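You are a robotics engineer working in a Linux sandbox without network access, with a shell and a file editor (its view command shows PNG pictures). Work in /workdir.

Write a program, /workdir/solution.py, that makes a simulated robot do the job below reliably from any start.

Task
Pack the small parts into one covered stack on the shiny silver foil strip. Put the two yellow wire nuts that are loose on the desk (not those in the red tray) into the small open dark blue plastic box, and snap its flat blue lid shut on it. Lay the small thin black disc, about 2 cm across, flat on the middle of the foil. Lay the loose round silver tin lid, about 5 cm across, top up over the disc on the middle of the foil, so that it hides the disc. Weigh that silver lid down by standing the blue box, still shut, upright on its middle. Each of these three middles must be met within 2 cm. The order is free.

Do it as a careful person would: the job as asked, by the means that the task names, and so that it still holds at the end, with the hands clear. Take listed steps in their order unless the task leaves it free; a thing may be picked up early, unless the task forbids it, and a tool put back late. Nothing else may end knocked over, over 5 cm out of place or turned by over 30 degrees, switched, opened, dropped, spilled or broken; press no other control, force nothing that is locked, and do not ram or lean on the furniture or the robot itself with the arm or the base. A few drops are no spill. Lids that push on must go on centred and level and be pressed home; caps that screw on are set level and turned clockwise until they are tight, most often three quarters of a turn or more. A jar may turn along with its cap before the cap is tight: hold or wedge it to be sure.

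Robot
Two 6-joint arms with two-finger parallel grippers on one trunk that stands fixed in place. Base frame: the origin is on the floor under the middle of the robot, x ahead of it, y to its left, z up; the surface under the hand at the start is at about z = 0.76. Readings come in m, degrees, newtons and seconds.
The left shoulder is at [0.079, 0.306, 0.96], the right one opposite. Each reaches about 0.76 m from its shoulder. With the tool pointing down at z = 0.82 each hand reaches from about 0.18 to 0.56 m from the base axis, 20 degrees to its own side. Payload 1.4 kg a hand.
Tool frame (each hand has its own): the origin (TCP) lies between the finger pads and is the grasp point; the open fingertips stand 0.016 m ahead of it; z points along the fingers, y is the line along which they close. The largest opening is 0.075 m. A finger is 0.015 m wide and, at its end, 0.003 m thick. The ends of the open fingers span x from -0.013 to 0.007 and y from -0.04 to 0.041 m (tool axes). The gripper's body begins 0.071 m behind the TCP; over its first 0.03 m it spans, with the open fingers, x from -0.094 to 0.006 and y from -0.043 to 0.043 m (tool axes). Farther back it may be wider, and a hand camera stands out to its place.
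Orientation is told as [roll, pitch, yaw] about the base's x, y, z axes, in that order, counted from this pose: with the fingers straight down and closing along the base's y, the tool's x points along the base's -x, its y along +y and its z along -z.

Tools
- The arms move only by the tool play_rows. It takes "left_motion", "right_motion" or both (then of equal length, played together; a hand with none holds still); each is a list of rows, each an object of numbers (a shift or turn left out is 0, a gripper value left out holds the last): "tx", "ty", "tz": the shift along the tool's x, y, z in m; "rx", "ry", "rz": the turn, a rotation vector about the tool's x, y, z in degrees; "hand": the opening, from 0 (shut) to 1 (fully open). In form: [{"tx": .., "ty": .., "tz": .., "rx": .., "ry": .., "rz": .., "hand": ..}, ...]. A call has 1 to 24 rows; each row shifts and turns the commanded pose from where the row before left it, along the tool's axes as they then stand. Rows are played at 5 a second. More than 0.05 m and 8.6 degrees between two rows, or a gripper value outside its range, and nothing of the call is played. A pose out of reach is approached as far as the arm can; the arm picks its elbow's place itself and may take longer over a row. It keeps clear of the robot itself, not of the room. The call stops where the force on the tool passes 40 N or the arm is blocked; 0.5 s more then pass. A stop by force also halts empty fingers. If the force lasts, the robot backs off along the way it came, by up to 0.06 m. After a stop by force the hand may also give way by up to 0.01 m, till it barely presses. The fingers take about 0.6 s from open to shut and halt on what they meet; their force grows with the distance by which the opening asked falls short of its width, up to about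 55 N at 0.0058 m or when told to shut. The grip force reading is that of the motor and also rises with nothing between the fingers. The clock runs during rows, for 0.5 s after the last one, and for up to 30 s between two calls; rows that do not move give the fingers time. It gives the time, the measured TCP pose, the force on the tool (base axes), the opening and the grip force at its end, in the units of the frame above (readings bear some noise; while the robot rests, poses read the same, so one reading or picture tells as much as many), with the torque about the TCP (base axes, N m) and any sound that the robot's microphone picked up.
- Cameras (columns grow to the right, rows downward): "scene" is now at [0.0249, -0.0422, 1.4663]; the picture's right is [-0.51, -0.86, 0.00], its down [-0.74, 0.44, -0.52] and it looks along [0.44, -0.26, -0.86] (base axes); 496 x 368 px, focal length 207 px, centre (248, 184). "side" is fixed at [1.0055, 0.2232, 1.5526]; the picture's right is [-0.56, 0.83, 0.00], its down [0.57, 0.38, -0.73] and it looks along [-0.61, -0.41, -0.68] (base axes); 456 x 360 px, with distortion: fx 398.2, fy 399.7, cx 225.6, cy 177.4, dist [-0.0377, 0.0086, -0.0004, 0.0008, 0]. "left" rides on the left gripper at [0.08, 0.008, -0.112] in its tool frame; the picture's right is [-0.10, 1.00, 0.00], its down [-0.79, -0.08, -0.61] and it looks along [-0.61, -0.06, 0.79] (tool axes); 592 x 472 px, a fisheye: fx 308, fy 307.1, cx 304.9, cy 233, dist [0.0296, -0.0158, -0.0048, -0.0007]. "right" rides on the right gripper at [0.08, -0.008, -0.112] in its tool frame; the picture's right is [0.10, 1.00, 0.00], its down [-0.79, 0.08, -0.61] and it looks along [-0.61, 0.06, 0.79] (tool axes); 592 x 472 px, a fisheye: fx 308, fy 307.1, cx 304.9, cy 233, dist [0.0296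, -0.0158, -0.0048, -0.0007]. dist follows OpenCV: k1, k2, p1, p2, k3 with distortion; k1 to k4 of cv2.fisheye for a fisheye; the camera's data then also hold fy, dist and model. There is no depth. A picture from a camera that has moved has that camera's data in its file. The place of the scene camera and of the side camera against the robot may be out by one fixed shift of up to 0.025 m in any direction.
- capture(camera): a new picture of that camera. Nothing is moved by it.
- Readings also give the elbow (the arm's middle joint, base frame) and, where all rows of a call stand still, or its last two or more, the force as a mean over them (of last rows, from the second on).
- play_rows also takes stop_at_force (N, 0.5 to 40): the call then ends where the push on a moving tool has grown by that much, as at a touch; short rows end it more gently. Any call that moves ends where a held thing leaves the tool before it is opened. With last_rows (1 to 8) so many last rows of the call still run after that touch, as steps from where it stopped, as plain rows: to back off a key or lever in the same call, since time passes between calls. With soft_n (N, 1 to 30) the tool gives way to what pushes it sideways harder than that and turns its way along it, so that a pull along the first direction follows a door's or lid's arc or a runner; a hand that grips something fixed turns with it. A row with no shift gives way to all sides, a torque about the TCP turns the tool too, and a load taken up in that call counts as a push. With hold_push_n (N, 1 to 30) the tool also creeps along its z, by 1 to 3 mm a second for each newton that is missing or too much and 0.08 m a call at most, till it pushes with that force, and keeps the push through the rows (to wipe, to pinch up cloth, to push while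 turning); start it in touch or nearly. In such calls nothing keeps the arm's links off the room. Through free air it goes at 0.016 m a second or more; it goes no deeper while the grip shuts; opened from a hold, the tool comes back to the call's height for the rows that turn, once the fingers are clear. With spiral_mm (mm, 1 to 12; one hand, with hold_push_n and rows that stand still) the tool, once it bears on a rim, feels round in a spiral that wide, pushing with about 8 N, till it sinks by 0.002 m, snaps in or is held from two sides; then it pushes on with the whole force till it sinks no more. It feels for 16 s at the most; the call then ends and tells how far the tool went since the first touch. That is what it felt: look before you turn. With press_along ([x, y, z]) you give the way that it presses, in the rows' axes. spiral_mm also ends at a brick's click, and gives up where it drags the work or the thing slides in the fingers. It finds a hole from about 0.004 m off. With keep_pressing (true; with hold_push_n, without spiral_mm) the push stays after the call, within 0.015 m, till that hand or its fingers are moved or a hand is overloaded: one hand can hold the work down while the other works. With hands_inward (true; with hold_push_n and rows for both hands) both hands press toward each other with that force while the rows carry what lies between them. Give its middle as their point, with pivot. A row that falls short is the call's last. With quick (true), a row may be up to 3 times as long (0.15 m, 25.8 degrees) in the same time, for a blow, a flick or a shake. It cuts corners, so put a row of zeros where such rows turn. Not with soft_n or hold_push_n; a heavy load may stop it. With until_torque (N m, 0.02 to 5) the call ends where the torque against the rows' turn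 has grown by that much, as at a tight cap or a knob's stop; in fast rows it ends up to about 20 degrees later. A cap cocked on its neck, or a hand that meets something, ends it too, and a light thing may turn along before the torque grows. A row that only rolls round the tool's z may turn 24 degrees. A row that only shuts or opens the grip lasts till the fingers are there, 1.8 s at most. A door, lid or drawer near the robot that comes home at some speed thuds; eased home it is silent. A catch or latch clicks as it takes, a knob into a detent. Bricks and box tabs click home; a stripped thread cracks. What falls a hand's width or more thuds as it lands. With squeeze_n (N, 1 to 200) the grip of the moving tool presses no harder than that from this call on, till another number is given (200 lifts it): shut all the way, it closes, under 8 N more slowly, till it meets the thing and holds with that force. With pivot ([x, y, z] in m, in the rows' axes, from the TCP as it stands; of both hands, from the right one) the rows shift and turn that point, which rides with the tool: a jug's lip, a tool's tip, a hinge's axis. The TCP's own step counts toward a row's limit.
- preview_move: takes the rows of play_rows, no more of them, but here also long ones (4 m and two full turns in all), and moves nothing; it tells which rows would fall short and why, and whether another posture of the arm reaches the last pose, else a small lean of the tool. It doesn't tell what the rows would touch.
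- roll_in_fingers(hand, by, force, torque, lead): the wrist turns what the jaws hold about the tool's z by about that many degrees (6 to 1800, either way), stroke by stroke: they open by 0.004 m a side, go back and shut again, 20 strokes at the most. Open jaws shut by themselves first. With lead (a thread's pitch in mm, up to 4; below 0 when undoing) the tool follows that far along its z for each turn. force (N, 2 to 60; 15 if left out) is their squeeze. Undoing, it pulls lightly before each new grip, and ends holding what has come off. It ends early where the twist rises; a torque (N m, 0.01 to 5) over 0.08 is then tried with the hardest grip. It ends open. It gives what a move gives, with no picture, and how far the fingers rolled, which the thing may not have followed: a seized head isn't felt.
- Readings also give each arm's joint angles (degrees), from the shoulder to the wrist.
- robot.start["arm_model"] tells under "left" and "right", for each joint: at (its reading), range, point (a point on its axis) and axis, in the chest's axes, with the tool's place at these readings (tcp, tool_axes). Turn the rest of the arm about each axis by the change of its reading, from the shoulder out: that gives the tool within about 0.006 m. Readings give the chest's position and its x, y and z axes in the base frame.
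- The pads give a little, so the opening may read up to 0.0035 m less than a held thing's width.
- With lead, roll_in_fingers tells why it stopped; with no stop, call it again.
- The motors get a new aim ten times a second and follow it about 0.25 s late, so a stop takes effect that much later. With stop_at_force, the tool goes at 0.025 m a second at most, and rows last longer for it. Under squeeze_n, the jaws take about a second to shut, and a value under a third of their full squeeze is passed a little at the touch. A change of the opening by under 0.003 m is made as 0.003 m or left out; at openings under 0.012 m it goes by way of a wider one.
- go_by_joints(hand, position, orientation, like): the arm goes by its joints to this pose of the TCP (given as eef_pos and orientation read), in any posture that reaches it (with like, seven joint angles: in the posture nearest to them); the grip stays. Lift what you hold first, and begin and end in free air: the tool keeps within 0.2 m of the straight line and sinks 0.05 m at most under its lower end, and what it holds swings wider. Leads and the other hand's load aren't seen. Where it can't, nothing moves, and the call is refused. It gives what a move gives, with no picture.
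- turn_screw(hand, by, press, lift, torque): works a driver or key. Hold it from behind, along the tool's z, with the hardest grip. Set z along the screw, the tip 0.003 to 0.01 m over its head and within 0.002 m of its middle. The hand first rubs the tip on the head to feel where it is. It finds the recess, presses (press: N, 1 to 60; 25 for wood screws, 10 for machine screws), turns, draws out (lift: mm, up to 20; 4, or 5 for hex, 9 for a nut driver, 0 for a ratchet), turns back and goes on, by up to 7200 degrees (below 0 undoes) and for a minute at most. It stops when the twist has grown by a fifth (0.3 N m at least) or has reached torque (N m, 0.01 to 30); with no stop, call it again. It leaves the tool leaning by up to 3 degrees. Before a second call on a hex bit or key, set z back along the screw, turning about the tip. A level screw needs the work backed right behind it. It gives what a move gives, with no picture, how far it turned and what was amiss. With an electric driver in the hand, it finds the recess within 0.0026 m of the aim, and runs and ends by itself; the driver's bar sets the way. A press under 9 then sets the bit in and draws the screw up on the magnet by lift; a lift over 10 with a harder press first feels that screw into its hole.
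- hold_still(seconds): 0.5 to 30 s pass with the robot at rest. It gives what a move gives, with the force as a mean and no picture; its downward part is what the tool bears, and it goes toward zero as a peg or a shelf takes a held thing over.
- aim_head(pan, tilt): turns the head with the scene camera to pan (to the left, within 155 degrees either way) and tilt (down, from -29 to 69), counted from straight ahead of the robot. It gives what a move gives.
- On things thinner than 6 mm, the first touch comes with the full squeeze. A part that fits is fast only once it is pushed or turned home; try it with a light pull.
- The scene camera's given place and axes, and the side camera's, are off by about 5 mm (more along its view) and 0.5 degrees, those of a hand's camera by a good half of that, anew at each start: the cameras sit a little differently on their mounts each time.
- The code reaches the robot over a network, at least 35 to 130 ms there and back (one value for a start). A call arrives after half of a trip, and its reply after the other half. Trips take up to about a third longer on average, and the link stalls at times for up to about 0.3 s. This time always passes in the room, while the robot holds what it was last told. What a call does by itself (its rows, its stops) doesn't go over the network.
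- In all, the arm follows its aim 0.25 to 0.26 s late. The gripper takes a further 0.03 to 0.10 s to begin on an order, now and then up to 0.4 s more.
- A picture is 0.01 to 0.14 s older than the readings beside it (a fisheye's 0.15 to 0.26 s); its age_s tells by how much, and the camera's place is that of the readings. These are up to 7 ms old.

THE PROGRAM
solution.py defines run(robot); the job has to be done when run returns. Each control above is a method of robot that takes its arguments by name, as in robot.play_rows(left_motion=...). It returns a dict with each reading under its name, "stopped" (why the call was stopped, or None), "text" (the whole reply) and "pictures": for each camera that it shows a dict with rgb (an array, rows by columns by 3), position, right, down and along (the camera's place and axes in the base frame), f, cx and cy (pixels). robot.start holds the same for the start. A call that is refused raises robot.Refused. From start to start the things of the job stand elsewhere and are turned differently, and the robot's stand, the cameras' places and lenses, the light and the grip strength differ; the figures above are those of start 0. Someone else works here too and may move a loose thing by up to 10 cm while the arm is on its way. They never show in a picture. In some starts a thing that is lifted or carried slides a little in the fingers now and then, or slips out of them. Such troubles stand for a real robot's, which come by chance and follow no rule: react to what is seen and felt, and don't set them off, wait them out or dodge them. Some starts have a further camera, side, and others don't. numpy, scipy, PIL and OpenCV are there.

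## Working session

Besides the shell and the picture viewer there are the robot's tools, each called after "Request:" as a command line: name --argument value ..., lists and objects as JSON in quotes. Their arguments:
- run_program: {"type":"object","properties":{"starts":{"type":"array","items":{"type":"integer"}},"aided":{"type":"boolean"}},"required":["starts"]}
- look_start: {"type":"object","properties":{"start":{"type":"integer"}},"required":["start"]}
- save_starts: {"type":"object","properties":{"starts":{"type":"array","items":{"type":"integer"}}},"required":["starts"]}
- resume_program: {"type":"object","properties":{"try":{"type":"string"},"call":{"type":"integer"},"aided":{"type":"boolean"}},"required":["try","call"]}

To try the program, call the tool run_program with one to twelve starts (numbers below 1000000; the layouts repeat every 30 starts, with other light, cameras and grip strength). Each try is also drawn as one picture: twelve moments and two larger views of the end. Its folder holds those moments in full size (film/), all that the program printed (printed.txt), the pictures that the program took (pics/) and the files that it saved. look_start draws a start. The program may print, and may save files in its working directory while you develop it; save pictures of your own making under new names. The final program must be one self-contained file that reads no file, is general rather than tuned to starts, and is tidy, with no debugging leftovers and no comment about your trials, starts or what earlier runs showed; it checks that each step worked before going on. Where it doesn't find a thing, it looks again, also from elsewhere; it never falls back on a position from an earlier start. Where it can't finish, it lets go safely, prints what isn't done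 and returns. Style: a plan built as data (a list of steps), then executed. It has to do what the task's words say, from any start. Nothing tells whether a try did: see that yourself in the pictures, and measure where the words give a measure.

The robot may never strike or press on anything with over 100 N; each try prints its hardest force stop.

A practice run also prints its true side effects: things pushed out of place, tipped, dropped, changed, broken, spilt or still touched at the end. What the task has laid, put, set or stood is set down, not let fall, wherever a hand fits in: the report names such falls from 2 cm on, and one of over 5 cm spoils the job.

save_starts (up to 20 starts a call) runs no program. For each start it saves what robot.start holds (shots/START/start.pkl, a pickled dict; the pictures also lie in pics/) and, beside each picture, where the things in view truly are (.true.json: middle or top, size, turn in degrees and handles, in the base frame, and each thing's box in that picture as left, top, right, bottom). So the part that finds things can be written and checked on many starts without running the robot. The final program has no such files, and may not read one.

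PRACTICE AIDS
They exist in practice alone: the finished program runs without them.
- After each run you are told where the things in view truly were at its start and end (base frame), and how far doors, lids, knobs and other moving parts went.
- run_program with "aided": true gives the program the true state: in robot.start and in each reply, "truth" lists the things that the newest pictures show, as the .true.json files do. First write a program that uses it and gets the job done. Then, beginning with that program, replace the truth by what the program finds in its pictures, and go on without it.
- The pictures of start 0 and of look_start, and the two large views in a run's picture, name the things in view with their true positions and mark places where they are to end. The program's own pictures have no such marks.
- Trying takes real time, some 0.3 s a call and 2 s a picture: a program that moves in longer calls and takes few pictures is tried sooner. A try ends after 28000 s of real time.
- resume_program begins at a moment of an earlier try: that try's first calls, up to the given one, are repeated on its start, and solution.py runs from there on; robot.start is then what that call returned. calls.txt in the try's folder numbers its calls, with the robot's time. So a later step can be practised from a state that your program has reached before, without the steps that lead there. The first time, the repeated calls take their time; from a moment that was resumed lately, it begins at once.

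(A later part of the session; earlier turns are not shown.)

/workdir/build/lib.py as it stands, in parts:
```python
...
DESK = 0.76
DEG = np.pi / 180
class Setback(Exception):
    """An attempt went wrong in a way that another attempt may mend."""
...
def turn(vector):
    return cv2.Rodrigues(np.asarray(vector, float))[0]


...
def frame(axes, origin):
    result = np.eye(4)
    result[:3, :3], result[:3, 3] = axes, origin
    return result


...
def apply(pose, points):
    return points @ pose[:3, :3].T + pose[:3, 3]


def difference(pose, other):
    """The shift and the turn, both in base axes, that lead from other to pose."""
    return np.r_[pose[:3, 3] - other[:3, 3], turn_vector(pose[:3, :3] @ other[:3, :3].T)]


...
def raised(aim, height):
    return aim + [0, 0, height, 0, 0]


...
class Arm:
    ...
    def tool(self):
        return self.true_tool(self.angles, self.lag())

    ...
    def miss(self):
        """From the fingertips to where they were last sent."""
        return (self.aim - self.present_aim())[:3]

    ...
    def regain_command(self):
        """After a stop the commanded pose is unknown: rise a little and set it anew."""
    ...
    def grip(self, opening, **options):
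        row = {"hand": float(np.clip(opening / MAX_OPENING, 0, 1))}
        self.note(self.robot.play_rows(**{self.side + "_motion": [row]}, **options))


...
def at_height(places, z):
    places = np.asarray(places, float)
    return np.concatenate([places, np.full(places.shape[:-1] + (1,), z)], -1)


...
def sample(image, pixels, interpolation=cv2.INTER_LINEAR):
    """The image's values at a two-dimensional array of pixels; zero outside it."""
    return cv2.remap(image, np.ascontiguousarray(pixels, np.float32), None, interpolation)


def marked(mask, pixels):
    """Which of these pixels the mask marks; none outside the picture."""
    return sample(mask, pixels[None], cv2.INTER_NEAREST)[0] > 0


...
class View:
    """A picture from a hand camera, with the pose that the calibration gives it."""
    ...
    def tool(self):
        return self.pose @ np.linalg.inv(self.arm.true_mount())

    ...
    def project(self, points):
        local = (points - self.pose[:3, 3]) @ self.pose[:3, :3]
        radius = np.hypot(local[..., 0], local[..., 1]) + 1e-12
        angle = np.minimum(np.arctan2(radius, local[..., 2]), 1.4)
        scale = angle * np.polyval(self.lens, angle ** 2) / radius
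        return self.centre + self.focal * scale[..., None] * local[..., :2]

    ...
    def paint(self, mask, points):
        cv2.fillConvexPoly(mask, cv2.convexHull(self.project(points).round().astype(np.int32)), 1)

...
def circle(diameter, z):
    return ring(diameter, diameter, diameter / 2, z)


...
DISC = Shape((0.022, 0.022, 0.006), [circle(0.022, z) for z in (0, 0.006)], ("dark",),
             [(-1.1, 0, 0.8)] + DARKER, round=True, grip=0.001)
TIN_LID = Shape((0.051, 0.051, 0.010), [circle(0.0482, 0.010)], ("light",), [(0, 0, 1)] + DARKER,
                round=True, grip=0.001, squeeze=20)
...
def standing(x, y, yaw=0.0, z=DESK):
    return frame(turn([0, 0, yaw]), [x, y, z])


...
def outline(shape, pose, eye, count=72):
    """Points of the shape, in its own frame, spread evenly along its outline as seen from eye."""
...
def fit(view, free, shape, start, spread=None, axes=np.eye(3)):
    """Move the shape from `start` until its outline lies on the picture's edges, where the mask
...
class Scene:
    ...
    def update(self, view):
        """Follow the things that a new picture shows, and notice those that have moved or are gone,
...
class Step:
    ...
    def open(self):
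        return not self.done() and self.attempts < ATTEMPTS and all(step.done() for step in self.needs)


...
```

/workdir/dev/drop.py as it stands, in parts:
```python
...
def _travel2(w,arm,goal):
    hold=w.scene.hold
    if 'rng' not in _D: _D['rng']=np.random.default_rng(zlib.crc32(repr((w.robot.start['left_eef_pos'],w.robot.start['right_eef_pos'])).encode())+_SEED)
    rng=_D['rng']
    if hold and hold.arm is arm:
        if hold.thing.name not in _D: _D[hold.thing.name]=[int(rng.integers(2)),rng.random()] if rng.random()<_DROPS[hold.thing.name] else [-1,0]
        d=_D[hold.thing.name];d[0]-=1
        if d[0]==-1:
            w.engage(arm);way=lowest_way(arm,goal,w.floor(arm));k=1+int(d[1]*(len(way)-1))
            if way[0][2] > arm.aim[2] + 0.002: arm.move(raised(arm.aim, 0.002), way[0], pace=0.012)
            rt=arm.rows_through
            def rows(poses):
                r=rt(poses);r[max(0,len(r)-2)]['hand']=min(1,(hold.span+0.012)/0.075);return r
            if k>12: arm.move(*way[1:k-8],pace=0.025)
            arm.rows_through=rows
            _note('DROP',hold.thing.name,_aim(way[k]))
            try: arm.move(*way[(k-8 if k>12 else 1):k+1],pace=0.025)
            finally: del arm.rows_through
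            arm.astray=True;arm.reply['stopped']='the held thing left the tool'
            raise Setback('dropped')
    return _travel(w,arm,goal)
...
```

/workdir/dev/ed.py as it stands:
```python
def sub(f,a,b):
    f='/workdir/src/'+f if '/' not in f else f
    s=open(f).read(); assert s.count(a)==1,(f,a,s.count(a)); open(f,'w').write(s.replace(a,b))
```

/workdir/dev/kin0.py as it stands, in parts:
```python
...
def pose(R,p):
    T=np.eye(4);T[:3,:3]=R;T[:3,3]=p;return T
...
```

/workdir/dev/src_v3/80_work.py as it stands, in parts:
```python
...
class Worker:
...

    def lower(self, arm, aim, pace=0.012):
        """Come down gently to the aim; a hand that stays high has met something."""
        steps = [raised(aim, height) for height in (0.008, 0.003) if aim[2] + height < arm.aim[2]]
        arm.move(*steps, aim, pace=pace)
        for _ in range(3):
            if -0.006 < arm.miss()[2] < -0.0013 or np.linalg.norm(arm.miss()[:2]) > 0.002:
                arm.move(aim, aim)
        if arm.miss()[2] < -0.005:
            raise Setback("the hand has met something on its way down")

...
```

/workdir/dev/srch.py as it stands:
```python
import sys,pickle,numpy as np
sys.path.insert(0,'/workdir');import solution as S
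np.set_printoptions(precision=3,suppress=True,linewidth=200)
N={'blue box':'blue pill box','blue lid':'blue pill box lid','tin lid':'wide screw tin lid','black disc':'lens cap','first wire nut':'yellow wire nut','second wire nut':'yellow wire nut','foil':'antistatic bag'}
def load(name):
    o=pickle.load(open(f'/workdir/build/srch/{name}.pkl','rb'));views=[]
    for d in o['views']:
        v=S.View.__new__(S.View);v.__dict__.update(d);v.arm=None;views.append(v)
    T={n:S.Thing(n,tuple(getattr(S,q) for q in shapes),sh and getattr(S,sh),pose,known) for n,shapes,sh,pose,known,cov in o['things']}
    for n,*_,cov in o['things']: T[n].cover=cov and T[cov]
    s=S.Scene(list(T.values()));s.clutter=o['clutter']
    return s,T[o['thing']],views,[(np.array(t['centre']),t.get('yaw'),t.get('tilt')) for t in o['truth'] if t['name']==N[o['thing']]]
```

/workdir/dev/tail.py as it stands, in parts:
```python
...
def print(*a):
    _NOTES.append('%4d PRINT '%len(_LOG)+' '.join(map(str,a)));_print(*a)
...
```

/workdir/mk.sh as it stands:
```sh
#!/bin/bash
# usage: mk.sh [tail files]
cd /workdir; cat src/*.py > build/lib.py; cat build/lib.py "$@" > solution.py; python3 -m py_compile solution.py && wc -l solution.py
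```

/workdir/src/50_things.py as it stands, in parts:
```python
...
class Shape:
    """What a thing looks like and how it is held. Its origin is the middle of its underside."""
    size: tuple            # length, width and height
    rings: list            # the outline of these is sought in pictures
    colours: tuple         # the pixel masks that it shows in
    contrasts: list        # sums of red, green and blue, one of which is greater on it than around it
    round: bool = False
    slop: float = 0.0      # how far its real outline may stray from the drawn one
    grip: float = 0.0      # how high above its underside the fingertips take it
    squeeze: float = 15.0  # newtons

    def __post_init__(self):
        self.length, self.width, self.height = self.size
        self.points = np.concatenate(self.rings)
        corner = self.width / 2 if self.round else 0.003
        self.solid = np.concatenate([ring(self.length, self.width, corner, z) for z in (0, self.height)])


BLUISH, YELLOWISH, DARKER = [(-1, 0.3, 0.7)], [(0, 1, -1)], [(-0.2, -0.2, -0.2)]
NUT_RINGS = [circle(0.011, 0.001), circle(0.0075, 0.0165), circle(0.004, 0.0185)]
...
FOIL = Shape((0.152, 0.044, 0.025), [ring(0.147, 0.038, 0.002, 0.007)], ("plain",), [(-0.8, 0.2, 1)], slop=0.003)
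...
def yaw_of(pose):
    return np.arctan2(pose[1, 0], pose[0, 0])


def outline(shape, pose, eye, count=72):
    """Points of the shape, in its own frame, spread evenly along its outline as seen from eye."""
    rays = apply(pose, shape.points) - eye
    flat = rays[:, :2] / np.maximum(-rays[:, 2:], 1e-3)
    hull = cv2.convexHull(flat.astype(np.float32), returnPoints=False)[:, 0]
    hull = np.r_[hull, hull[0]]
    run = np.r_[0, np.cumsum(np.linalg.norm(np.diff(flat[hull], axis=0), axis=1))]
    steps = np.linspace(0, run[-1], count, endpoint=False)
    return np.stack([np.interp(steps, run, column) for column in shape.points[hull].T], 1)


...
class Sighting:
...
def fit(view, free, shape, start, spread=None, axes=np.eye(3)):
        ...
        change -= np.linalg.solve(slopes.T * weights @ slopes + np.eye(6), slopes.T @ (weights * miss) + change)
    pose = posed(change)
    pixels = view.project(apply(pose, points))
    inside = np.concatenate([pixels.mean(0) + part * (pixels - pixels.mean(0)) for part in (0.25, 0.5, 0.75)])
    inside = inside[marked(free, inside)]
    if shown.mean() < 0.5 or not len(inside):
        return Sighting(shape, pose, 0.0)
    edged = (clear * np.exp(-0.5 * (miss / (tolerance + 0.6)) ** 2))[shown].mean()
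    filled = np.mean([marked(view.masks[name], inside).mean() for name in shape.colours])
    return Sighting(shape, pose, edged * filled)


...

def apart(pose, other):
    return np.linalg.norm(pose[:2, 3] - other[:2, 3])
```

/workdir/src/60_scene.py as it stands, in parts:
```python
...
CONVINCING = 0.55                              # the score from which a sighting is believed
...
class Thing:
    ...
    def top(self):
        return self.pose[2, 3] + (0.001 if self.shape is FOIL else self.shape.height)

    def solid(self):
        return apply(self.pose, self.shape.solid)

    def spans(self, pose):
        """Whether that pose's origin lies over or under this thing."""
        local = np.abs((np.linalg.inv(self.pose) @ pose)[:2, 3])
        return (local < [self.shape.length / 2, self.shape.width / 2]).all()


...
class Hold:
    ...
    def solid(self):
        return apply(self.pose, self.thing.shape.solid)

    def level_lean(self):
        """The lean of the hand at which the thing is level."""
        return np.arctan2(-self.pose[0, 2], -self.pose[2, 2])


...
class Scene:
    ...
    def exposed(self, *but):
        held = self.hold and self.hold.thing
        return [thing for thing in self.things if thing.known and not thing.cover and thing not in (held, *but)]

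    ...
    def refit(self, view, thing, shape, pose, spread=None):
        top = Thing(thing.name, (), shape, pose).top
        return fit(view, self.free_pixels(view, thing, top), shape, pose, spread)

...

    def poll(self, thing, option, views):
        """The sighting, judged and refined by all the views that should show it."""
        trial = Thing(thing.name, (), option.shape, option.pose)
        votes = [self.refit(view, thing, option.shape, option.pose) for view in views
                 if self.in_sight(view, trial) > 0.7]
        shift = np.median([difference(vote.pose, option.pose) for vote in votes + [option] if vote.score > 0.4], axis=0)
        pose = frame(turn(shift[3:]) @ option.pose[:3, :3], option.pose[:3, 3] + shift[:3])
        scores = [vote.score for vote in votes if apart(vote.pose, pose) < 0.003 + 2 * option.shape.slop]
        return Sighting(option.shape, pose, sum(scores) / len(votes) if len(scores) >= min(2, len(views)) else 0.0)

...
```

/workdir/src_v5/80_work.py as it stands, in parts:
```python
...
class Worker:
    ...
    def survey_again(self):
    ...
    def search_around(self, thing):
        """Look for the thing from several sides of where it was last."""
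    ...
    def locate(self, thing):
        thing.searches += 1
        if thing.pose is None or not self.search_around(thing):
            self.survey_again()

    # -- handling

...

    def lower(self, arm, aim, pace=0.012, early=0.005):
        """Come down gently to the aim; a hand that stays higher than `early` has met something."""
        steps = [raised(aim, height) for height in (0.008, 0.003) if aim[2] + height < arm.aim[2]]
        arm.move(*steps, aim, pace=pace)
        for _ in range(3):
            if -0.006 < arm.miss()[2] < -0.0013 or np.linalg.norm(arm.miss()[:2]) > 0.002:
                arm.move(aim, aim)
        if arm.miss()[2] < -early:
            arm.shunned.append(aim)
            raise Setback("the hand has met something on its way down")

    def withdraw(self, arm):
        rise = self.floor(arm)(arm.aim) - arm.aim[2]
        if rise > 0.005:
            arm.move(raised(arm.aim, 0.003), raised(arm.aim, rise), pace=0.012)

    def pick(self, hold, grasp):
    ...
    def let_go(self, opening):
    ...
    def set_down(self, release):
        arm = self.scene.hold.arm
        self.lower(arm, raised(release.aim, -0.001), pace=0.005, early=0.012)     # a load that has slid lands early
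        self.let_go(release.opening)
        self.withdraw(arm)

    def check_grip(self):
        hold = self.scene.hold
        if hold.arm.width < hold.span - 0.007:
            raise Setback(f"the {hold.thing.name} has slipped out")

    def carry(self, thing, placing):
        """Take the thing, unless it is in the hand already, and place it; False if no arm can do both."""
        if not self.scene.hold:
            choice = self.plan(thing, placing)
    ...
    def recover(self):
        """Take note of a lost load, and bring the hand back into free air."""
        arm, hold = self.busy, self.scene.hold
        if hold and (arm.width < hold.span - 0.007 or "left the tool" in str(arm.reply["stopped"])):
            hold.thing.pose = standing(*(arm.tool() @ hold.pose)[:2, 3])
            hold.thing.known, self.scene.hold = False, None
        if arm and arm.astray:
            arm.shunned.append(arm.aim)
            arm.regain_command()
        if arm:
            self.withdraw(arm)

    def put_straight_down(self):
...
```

```bash
cd /workdir && ./mk.sh && cat > dev/holdfit.py <<'E'
import sys,pickle,glob,numpy as np,cv2
sys.path.insert(0,'/workdir');import solution as S
np.set_printoptions(precision=1,suppress=True,linewidth=200)
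N={'TIN_LID':'wide screw tin lid','DISC':'lens cap','BOX_LID':'blue pill box lid'};ims=[]
for f in sorted(glob.glob('/workdir/build/hold/*.pkl')):
    for o in pickle.load(open(f,'rb')):
        if o['shape']!=sys.argv[1]: continue
        v=S.View.__new__(S.View);v.__dict__.update(o['view']);shape=getattr(S,o['shape']);tool=o['tool'];start=tool@o['hold']
        tr=[t for t in o['truth'] if t['name']==N[o['shape']]]
        dz=(tr[0]['centre'][2]-start[2,3]-shape.height/2)*1e3 if tr else np.nan
        s=f'{f[-15:-4]} {o["call"]} true dz {dz:5.1f} t{tr and tr[0].get("tilt")} '
        im=cv2.resize((255*(v.rgb[...,::-1]/255.)**0.7).astype('uint8'),None,fx=2,fy=2)
        for sp,col in zip(([0.005,0.0005,0,0,0,0.01],[0.002,0.0005,0.006,0,0.1,0.01]),((0,255,0),(0,0,255))):
            r=S.fit(v,1-v.hidden,shape,start,sp,tool[:3,:3]);d=S.difference(np.linalg.inv(tool)@r.pose,o['hold'])
            s+=f'| {r.score:.2f} {d[:3]*1e3} {d[4]/S.DEG:.1f} '
            for p in v.project(S.apply(r.pose,S.outline(shape,r.pose,v.pose[:3,3],40))): cv2.circle(im,tuple((2*p+0.5).round().astype(int)),1,col,-1)
        print(s);c=(2*v.project(start[:3,3])).astype(int);ims.append(im[c[1]-130:c[1]+130,c[0]-140:c[0]+140])
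while len(ims)%5: ims.append(ims[0]*0)
cv2.imwrite('view/hold.png',np.vstack([np.hstack(ims[i:i+5]) for i in range(0,len(ims),5)]))
E
python3 dev/holdfit.py BOX_LID; python3 dev/holdfit.py TIN_LID
```

```text
1767 solution.py
/020_start6 139 true dz  -2.4 t1 | 0.18 [ 1.3 -0.1  0. ] 0.0 | 0.19 [ 0.3 -0.   1.6] -0.4 
/020_start6 169 true dz   0.2 t0 | 0.15 [ 0.3 -0.   0. ] 0.0 | 0.15 [ 0.4 -0.   0. ] -0.2 
/020_start6 174 true dz   0.2 t0 | 0.28 [ 0.3 -0.1  0. ] -0.0 | 0.28 [ 0.7 -0.1 -0.6] 0.1 
/020_start6 177 true dz  -0.4 t0 | 0.21 [-0.3  0.   0. ] 0.0 | 0.21 [ 0.1 -0.  -0.7] 0.4 
/020_start6 180 true dz   0.0 t0 | 0.15 [ 0.2 -0.   0. ] -0.0 | 0.15 [ 0.3 -0.  -0.3] -0.2 
/020_start6 185 true dz  -0.1 t0 | 0.16 [-0.4 -0.   0. ] 0.0 | 0.16 [ 0.  -0.  -0.5] -0.2 
025_start40 209 true dz  -0.1 t1 | 0.96 [-0.1  0.5 -0. ] -0.0 | 0.97 [-0.5  0.6  0.6] -0.6 
025_start41 137 true dz   1.1 t0 | 0.85 [0.8 0.7 0. ] -0.0 | 0.95 [ 1.4  0.6 -1.3] -0.3 
025_start42 174 true dz  -0.6 t0 | 0.90 [0.3 0.9 0. ] -0.0 | 0.93 [ 0.5  0.8 -0.2] -0.1 
025_start43 139 true dz  -1.1 t1 | 0.58 [-1.4  0.2  0. ] 0.0 | 0.60 [-0.7  0.3 -0.5] -0.5 
025_start44 138 true dz  -0.4 t1 | 0.96 [-0.1  0.2  0. ] -0.0 | 0.96 [-0.1  0.2 -0. ] -0.2 
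025_start45 137 true dz   0.1 t0 | 0.82 [-0.8  0.4  0. ] -0.0 | 0.90 [-0.5  0.5 -0.5] -1.1 
025_start46 143 true dz  -0.5 t0 | 0.94 [ 0.6  0.2 -0. ] -0.0 | 0.96 [ 0.8  0.2 -0.2] -0.5 
/025_start6 139 true dz   0.4 t0 | 0.83 [ 0.1 -0.1  0. ] -0.0 | 0.88 [ 0.4 -0.  -0.5] -0.8 
026_start47 139 true dz  -0.1 t1 | 0.96 [-0.   0.3  0. ] 0.0 | 0.96 [ 0.1  0.3 -0.2] -0.0 
026_start48 144 true dz   0.3 t0 | 0.70 [-1.6 -0.3  0. ] -0.0 | 0.68 [-1.3 -0.4 -0.6] -0.0 
026_start49 157 true dz  -0.3 t0 | 0.67 [-0.4 -0.1 -0. ] -0.0 | 0.73 [-0.7 -0.  -3.4] -7.9 
026_start50 135 true dz   0.2 t1 | 0.88 [-0.4  0.2  0. ] 0.0 | 0.92 [-0.3  0.2 -0.1] -0.4 
026_start51 139 true dz  -0.1 t0 | 0.85 [-1.3  0.5  0. ] 0.0 | 0.89 [-1.2  0.6 -0.3] -0.8 
026_start52 137 true dz  -0.4 t0 | 0.93 [-0.2  0.6  0. ] -0.0 | 0.95 [-0.1  0.5 -0.1] -0.5 
026_start53 137 true dz  -0.3 t1 | 0.93 [ 0.5 -0.2  0. ] -0.0 | 0.94 [ 0.7 -0.2 -0.3] -0.2 
026_start54 140 true dz  -0.5 t0 | 0.97 [0.6 0.6 0. ] -0.0 | 0.98 [ 0.7  0.6 -0.2] -0.3 
/020_start6 318 true dz  -1.1 t0 | 0.14 [-0.6  0.2  0. ] -0.0 | 0.17 [-0.9  0.3  1.6] 1.4 
025_start40 264 true dz   0.2 t1 | 0.70 [0.7 0.1 0. ] 0.0 | 0.93 [-0.3  0.7  1.5] 0.8 
025_start41 187 true dz   0.1 t0 | 0.72 [-0.1  0.5  0. ] 0.0 | 0.82 [-0.7  0.8  1. ] 0.5 
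025_start42 230 true dz   0.7 t0 | 0.88 [0.4 0.6 0. ] -0.0 | 0.93 [ 0.7  0.6 -0.1] 2.0 
025_start43 188 true dz   0.3 t0 | 0.77 [-0.7  0.1  0. ] -0.0 | 0.88 [-0.   0.2 -0.6] 2.1 
025_start44 193 true dz   0.9 t0 | 0.85 [ 0.2  0.2 -0. ] 0.0 | 0.96 [-0.4  0.2  1.2] 0.5 
025_start45 185 true dz   0.5 t0 | 0.43 [-0.7  0.4  0. ] 0.0 | 0.50 [-1.3  0.4  1. ] 0.6 
025_start46 194 true dz   0.3 t0 | 0.70 [0.3 0.1 0. ] -0.0 | 0.80 [ 2.4  0.4 -1.6] -8.7 
/025_start6 213 true dz   0.7 t0 | 0.13 [0.7 0.6 0. ] -0.0 | 0.14 [ 1.1  0.6 -0.3] 1.4 
026_start47 192 true dz  -0.4 t0 | 0.69 [-0.9 -0.1  0. ] 0.0 | 0.85 [-1.8  0.3  1.2] 0.9 
026_start48 222 true dz   0.2 t0 | 0.06 [0.5 0.9 0. ] -0.0 | 0.07 [-1.5  0.6  2.6] -2.9 
026_start49 211 true dz   0.5 t0 | 0.06 [-0.3  1.   0. ] -0.0 | 0.06 [-0.   1.  -0.1] 0.7 
026_start50 191 true dz  -0.6 t0 | 0.72 [-0.7 -0.1  0. ] -0.0 | 0.86 [-1.  -0.2  0.8] 1.1 
026_start51 192 true dz  -6.7 t1 | 0.14 [ 2.6 -0.2  0. ] 0.0 | 0.41 [2.  0.1 3.3] 4.6 
026_start51 201 true dz -37.4 t0 | 0.16 [-0.9  0.   0. ] 0.0 | 0.19 [ 1.2 -0.2  0.6] 6.0 
026_start52 195 true dz  -0.1 t0 | 0.69 [-0.5  0.2  0. ] 0.0 | 0.79 [-0.1  0.2 -0.6] 1.9 
026_start53 188 true dz   0.7 t0 | 0.84 [ 0.4 -0.2  0. ] -0.0 | 0.95 [ 0.4 -0.2  0.4] 1.9 
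026_start54 188 true dz  -0.1 t0 | 0.75 [-0.2  0.2  0. ] 0.0 | 0.92 [-1.   0.6  1.3] 0.8 
```

View /workdir/view/hold.png

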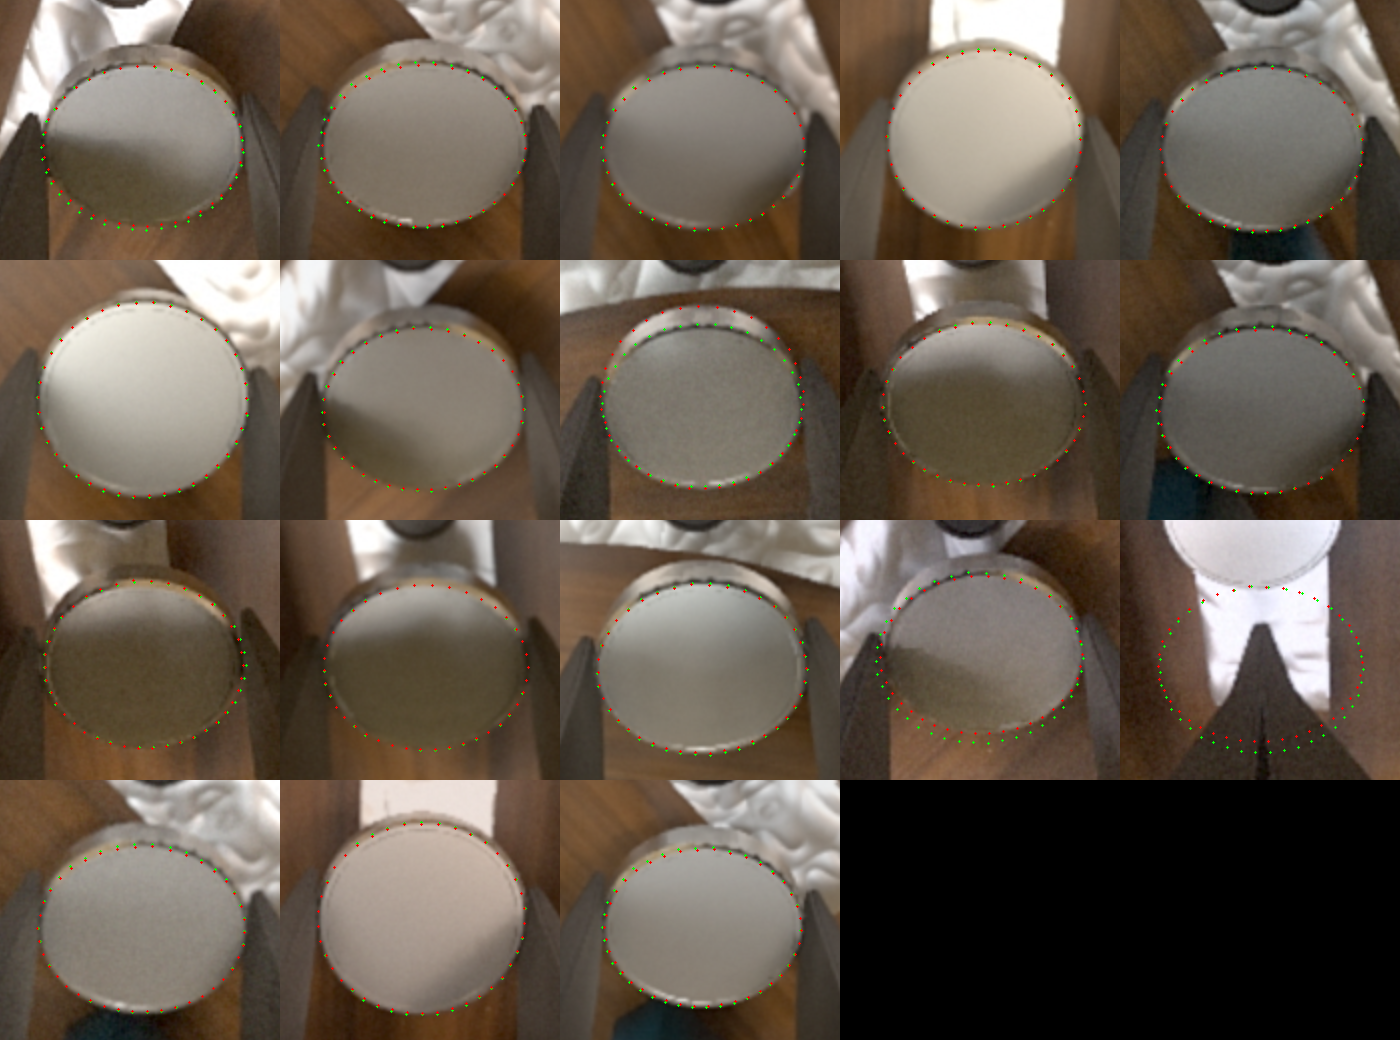

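```bash
cd /workdir && python3 - <<'E'
import sys;sys.path.insert(0,'dev')
from ed import sub
f='src/80_work.py'
sub(f,'''    def withdraw(self, arm):
        rise =''','''    def withdraw(self, arm):
        if arm.astray:
            arm.shunned.append(arm.aim)
            arm.regain_command()
        rise =''')
sub(f,'''        arm = self.scene.hold.arm
        self.lower(arm, raised(release.aim, -0.001), pace=0.005, early=0.012)     # a load that has slid lands early
        self.let_go(release.opening)
        self.withdraw(arm)

    def check_grip(self):
        hold = self.scene.hold
        if hold.arm.width < hold.span - 0.007:
            raise Setback(f"the {hold.thing.name} has slipped out")
''','''        arm = self.scene.hold.arm
        try:
            self.lower(arm, raised(release.aim, -0.001), pace=0.005)
        except Setback:
            if np.linalg.norm(arm.miss()) > 0.012:     # or else it is a load that has slid and lands early
                raise
        self.let_go(release.opening)
        self.withdraw(arm)

    def check_grip(self):
        if self.scene.hold.lost():
            raise Setback(f"the {self.scene.hold.thing.name} has slipped out")
''')
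sub(f,'''    def lower(self, arm, aim, pace=0.012, early=0.005):
        """Come down gently to the aim; a hand that stays higher than `early` has met something."""''','''    def lower(self, arm, aim, pace=0.012):
        """Come down gently to the aim; a hand that stays well above it has met something."""''')
sub(f,'''        if arm.miss()[2] < -early:''','''        if arm.miss()[2] < -0.005:''')
sub(f,'''        """Take note of a lost load, and bring the hand back into free air."""
        arm, hold = self.busy, self.scene.hold
        if hold and (arm.width < hold.span - 0.007 or "left the tool" in str(arm.reply["stopped"])):
            hold.thing.pose = standing(*(arm.tool() @ hold.pose)[:2, 3])
            hold.thing.known, self.scene.hold = False, None
        if arm and arm.astray:
            arm.shunned.append(arm.aim)
            arm.regain_command()
        if arm:
            self.withdraw(arm)
''','''        """Bring the hand back into free air, and take note of a lost load."""
        hold = self.scene.hold
        if self.busy:
            self.withdraw(self.busy)
        if hold and hold.lost():
            hold.thing.pose = standing(*(hold.arm.tool() @ hold.pose)[:2, 3])
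            hold.thing.known, self.scene.hold = False, None
''')
sub(f,'''        if thing.pose is None or not self.search_around(thing):
            self.survey_again()
''','''        if thing.pose is None or not self.search_around(thing):
            self.survey_again()
            self.scene.suppose_hidden(thing)
''')
f='src/60_scene.py'
sub(f,'''    def level_lean(self):''','''    def lost(self):
        return self.arm.width < self.span - 0.007

    def level_lean(self):''')
sub(f,'''    def poll(self, thing, option, views):''','''    def suppose_hidden(self, thing):
        """A disc that no longer shows anywhere on the desk lies under the tin lid."""
        for lid in self.exposed():
            if lid.shape is TIN_LID and thing.shape is DISC and not thing.known:
                thing.pose, thing.known = thing.pose if lid.spans(thing.pose) else lid.pose, True

    def poll(self, thing, option, views):''')
sub('dev/drop.py',"            arm.astray=True;arm.reply","            arm.grip(0);arm.astray=True;arm.reply")
E
./mk.sh dev/tail.py; grep -n "early" src/*.py
```

```text
1855 solution.py
src/80_work.py:254:            if np.linalg.norm(arm.miss()) > 0.012:     # or else it is a load that has slid and lands early
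src/85_place.py:110:            aim = raised(aim, max(0, -arm.miss()[2] - 0.002))      # a lid that has slid meets the rim early
```

```bash
cd /workdir && cp -r src src_v6 && python3 - <<'E'
import sys;sys.path.insert(0,'dev')
from ed import sub
f='src/50_things.py'
sub(f,'''def outline(shape, pose, eye, count=72):''','''def tilt_of(pose):
    return np.arccos(min(pose[2, 2], 1))


def outline(shape, pose, eye, count=72):''')
sub(f,'''    filled = np.mean([marked(view.masks[name], inside).mean() for name in shape.colours])
''','''    colours = shape.colours[-1:] if tilt_of(pose) > ASLANT else shape.colours
    filled = np.mean([marked(view.masks[name], inside).mean() for name in colours])
''')
sub(f,'''    colours: tuple         # the pixel masks that it shows in
''','''    colours: tuple         # the pixel masks that it shows in; in the last one even when it lies aslant
''')
sub(f,'''BLUISH, YELLOWISH, DARKER =''','''ASLANT = 6 * DEG
BLUISH, YELLOWISH, DARKER =''')
sub(f,'''def apart(pose, other):''','''def toppled_poses(shape, near, levels, fullness):
    """Poses within 7 cm of `near`, tilted in all ways, that best fill the space which `fullness` marks."""
    step, reach = 0.0025, 48
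    corner = np.r_[near - step * reach, DESK]
    space = fullness(corner + step * np.moveaxis(np.mgrid[:2 * reach + 1, :2 * reach + 1, :reach], 0, -1))
    body = np.concatenate([shape.solid[::2], shape.solid[::4] * [0.5, 0.5, 1]])
    shifts = at_height(np.mgrid[-28:29:2, -28:29:2].reshape(2, -1).T, 0).astype(int)
    options = []
    for yaw, tilt, axis, level in itertools.product(np.radians(range(0, 180, 12)), np.radians(range(-75, 91, 15)),
                                                    np.eye(3)[:2], levels):
        pose = frame(turn([0, 0, yaw]) @ turn(axis * tilt), [*near, 0])
        pose[2, 3] = level - apply(pose, body)[:, 2].min()
        cells = np.round((apply(pose, body) - corner) / step).astype(int) + shifts[:, None]
        scores = space.take(np.ravel_multi_index(cells.T, space.shape, mode="clip")).mean(0)
        options.append((scores.max(), frame(pose[:3, :3], pose[:3, 3] + step * shifts[scores.argmax()])))
    return [pose for _, pose in sorted(options, key=lambda option: -option[0])[:20]]


def apart(pose, other):''')
f='src/60_scene.py'
sub(f,'''        return self.pose[2, 3] + (0.001 if self.shape is FOIL else self.shape.height)
''','''        return self.pose[2, 3] + 0.001 if self.shape is FOIL else self.solid()[:, 2].max()
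''')
sub(f,'''    def suppose_hidden(self, thing):''','''    def search_toppled(self, thing, views):
        """A thing that has fallen may lean on another one or stand on its edge."""
        ballots = []
        for view in views:
            explained = view.hidden.copy()
            for other in self.exposed():
                if other.shape is not FOIL or thing.shape is not DISC:
                    view.paint(explained, other.solid())
            ballots.append(np.float32(np.where(explained, 0.3, 2.0 * view.masks[thing.shape.colours[-1]] - 1)))

        def fullness(points):
            return sum(sample(ballot, view.project(points.reshape(len(points), -1, 3)))
                       for view, ballot in zip(views, ballots)).reshape(points.shape[:-1])

        levels = [DESK] + [other.top for other in self.exposed() if apart(other.pose, thing.pose) < 0.1]
        best = Sighting(None, None, CONVINCING)
        for pose in toppled_poses(thing.shape, thing.place, levels, fullness):
            for view in 2 * views:
                pose = self.refit(view, thing, thing.shape, pose, [0.003] * 3 + [0.1] * 3).pose
            best = max(best, self.poll(thing, Sighting(thing.shape, pose, 1.0), views), key=lambda sighting: sighting.score)
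        if best.shape:
            thing.pose, thing.known, thing.searches = best.pose, True, 0
        return best

    def suppose_hidden(self, thing):''')
E
./mk.sh; cat > /tmp/t.py <<'E'
import sys,time;sys.path.insert(0,'/workdir/dev')
from srch import *
for name in sys.argv[1:] or ['024_start34_253','024_start39_591','024_start35_158','024_start36_182','024_start37_371','024_start39_186','024_start39_394','024_start39_485']:
    s,t,views,tr=load(name);t0=time.time();b=s.search_toppled(t,views)
    print(name,len(views),tr,'|',round(b.score,2),b.shape and (S.apply(b.pose,np.array([0,0,b.shape.height/2])),round(S.yaw_of(b.pose)/S.DEG),round(S.tilt_of(b.pose)/S.DEG),b.pose[2,:2],round(t.solid()[:,2].min(),4)),round(time.time()-t0,1))
E
python3 /tmp/t.py
```

```text
1828 solution.py
024_start34_253 5 [(array([ 0.268, -0.128,  0.788]), -141.0, 14)] | 0.55 None 2.1
024_start39_591 5 [(array([ 0.285, -0.113,  0.788]), -148.0, 14)] | 0.8 (array([ 0.287, -0.112,  0.792]), 33, 15, array([ 0.259, -0.044]), np.float64(0.7597)) 1.9
024_start35_158 5 [(array([ 0.379, -0.119,  0.776]), -150.0, 90)] | 0.76 (array([ 0.383, -0.116,  0.777]), 31, 85, array([-0.037,  0.996]), np.float64(0.7602)) 1.6
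024_start36_182 4 [(array([0.304, 0.005, 0.776]), -90.0, 90)] | 0.85 (array([0.305, 0.006, 0.774]), 91, 91, array([0.103, 0.995]), np.float64(0.7552)) 1.3
024_start37_371 5 [(array([ 0.306, -0.125,  0.792]), -99.0, 38)] | 0.55 None 1.8
024_start39_186 5 [(array([0.355, 0.032, 0.805]), -76.0, 0)] | 0.56 (array([0.357, 0.035, 0.798]), 104, 158, array([0.273, 0.267]), np.float64(0.7823)) 1.5
024_start39_394 5 [(array([ 0.237, -0.089,  0.771]), -31.0, 84)] | 0.55 None 1.8
024_start39_485 5 [(array([ 0.237, -0.089,  0.771]), -31.0, 84)] | 0.55 None 1.8
```

```bash
cd /workdir && ls && wc -l src/*.py && diff -r src src_v6 | head -200
```

```text
__pycache__
build
dev
mk.sh
pics
runs
shots
solution.py
src
src_v4
src_v5
src_v6
start0
view
   17 src/00_head.py
   81 src/10_geom.py
  220 src/20_arm.py
  177 src/30_view.py
  187 src/40_calib.py
  194 src/50_things.py
  265 src/60_scene.py
   81 src/70_plan.py
  309 src/80_work.py
  197 src/85_place.py
  100 src/90_job.py
 1828 total
diff -r src/50_things.py src_v6/50_things.py
20c20
<     colours: tuple         # the pixel masks that it shows in; in the last one even when it lies aslant
---
>     colours: tuple         # the pixel masks that it shows in
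34d33
< ASLANT = 6 * DEG
62,65d60
< def tilt_of(pose):
<     return np.arccos(min(pose[2, 2], 1))
< 
< 
132,133c127
<     colours = shape.colours[-1:] if tilt_of(pose) > ASLANT else shape.colours
<     filled = np.mean([marked(view.masks[name], inside).mean() for name in colours])
---
>     filled = np.mean([marked(view.masks[name], inside).mean() for name in shape.colours])
171,188d164
< 
< 
< def toppled_poses(shape, near, levels, fullness):
<     """Poses within 7 cm of `near`, tilted in all ways, that best fill the space which `fullness` marks."""
<     step, reach = 0.0025, 48
<     corner = np.r_[near - step * reach, DESK]
<     space = fullness(corner + step * np.moveaxis(np.mgrid[:2 * reach + 1, :2 * reach + 1, :reach], 0, -1))
<     body = np.concatenate([shape.solid[::2], shape.solid[::4] * [0.5, 0.5, 1]])
<     shifts = at_height(np.mgrid[-28:29:2, -28:29:2].reshape(2, -1).T, 0).astype(int)
<     options = []
<     for yaw, tilt, axis, level in itertools.product(np.radians(range(0, 180, 12)), np.radians(range(-75, 91, 15)),
<                                                     np.eye(3)[:2], levels):
<         pose = frame(turn([0, 0, yaw]) @ turn(axis * tilt), [*near, 0])
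<         pose[2, 3] = level - apply(pose, body)[:, 2].min()
<         cells = np.round((apply(pose, body) - corner) / step).astype(int) + shifts[:, None]
<         scores = space.take(np.ravel_multi_index(cells.T, space.shape, mode="clip")).mean(0)
<         options.append((scores.max(), frame(pose[:3, :3], pose[:3, 3] + step * shifts[scores.argmax()])))
<     return [pose for _, pose in sorted(options, key=lambda option: -option[0])[:20]]
diff -r src/60_scene.py src_v6/60_scene.py
25c25
<         return self.pose[2, 3] + 0.001 if self.shape is FOIL else self.solid()[:, 2].max()
---
>         return self.pose[2, 3] + (0.001 if self.shape is FOIL else self.shape.height)
176,199d175
< 
<     def search_toppled(self, thing, views):
<         """A thing that has fallen may lean on another one or stand on its edge."""
<         ballots = []
<         for view in views:
<             explained = view.hidden.copy()
<             for other in self.exposed():
<                 if other.shape is not FOIL or thing.shape is not DISC:
<                     view.paint(explained, other.solid())
<             ballots.append(np.float32(np.where(explained, 0.3, 2.0 * view.masks[thing.shape.colours[-1]] - 1)))
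< 
<         def fullness(points):
<             return sum(sample(ballot, view.project(points.reshape(len(points), -1, 3)))
<                        for view, ballot in zip(views, ballots)).reshape(points.shape[:-1])
< 
<         levels = [DESK] + [other.top for other in self.exposed() if apart(other.pose, thing.pose) < 0.1]
<         best = Sighting(None, None, CONVINCING)
<         for pose in toppled_poses(thing.shape, thing.place, levels, fullness):
<             for view in 2 * views:
<                 pose = self.refit(view, thing, thing.shape, pose, [0.003] * 3 + [0.1] * 3).pose
<             best = max(best, self.poll(thing, Sighting(thing.shape, pose, 1.0), views), key=lambda sighting: sighting.score)
<         if best.shape:
<             thing.pose, thing.known, thing.searches = best.pose, True, 0
<         return best
```

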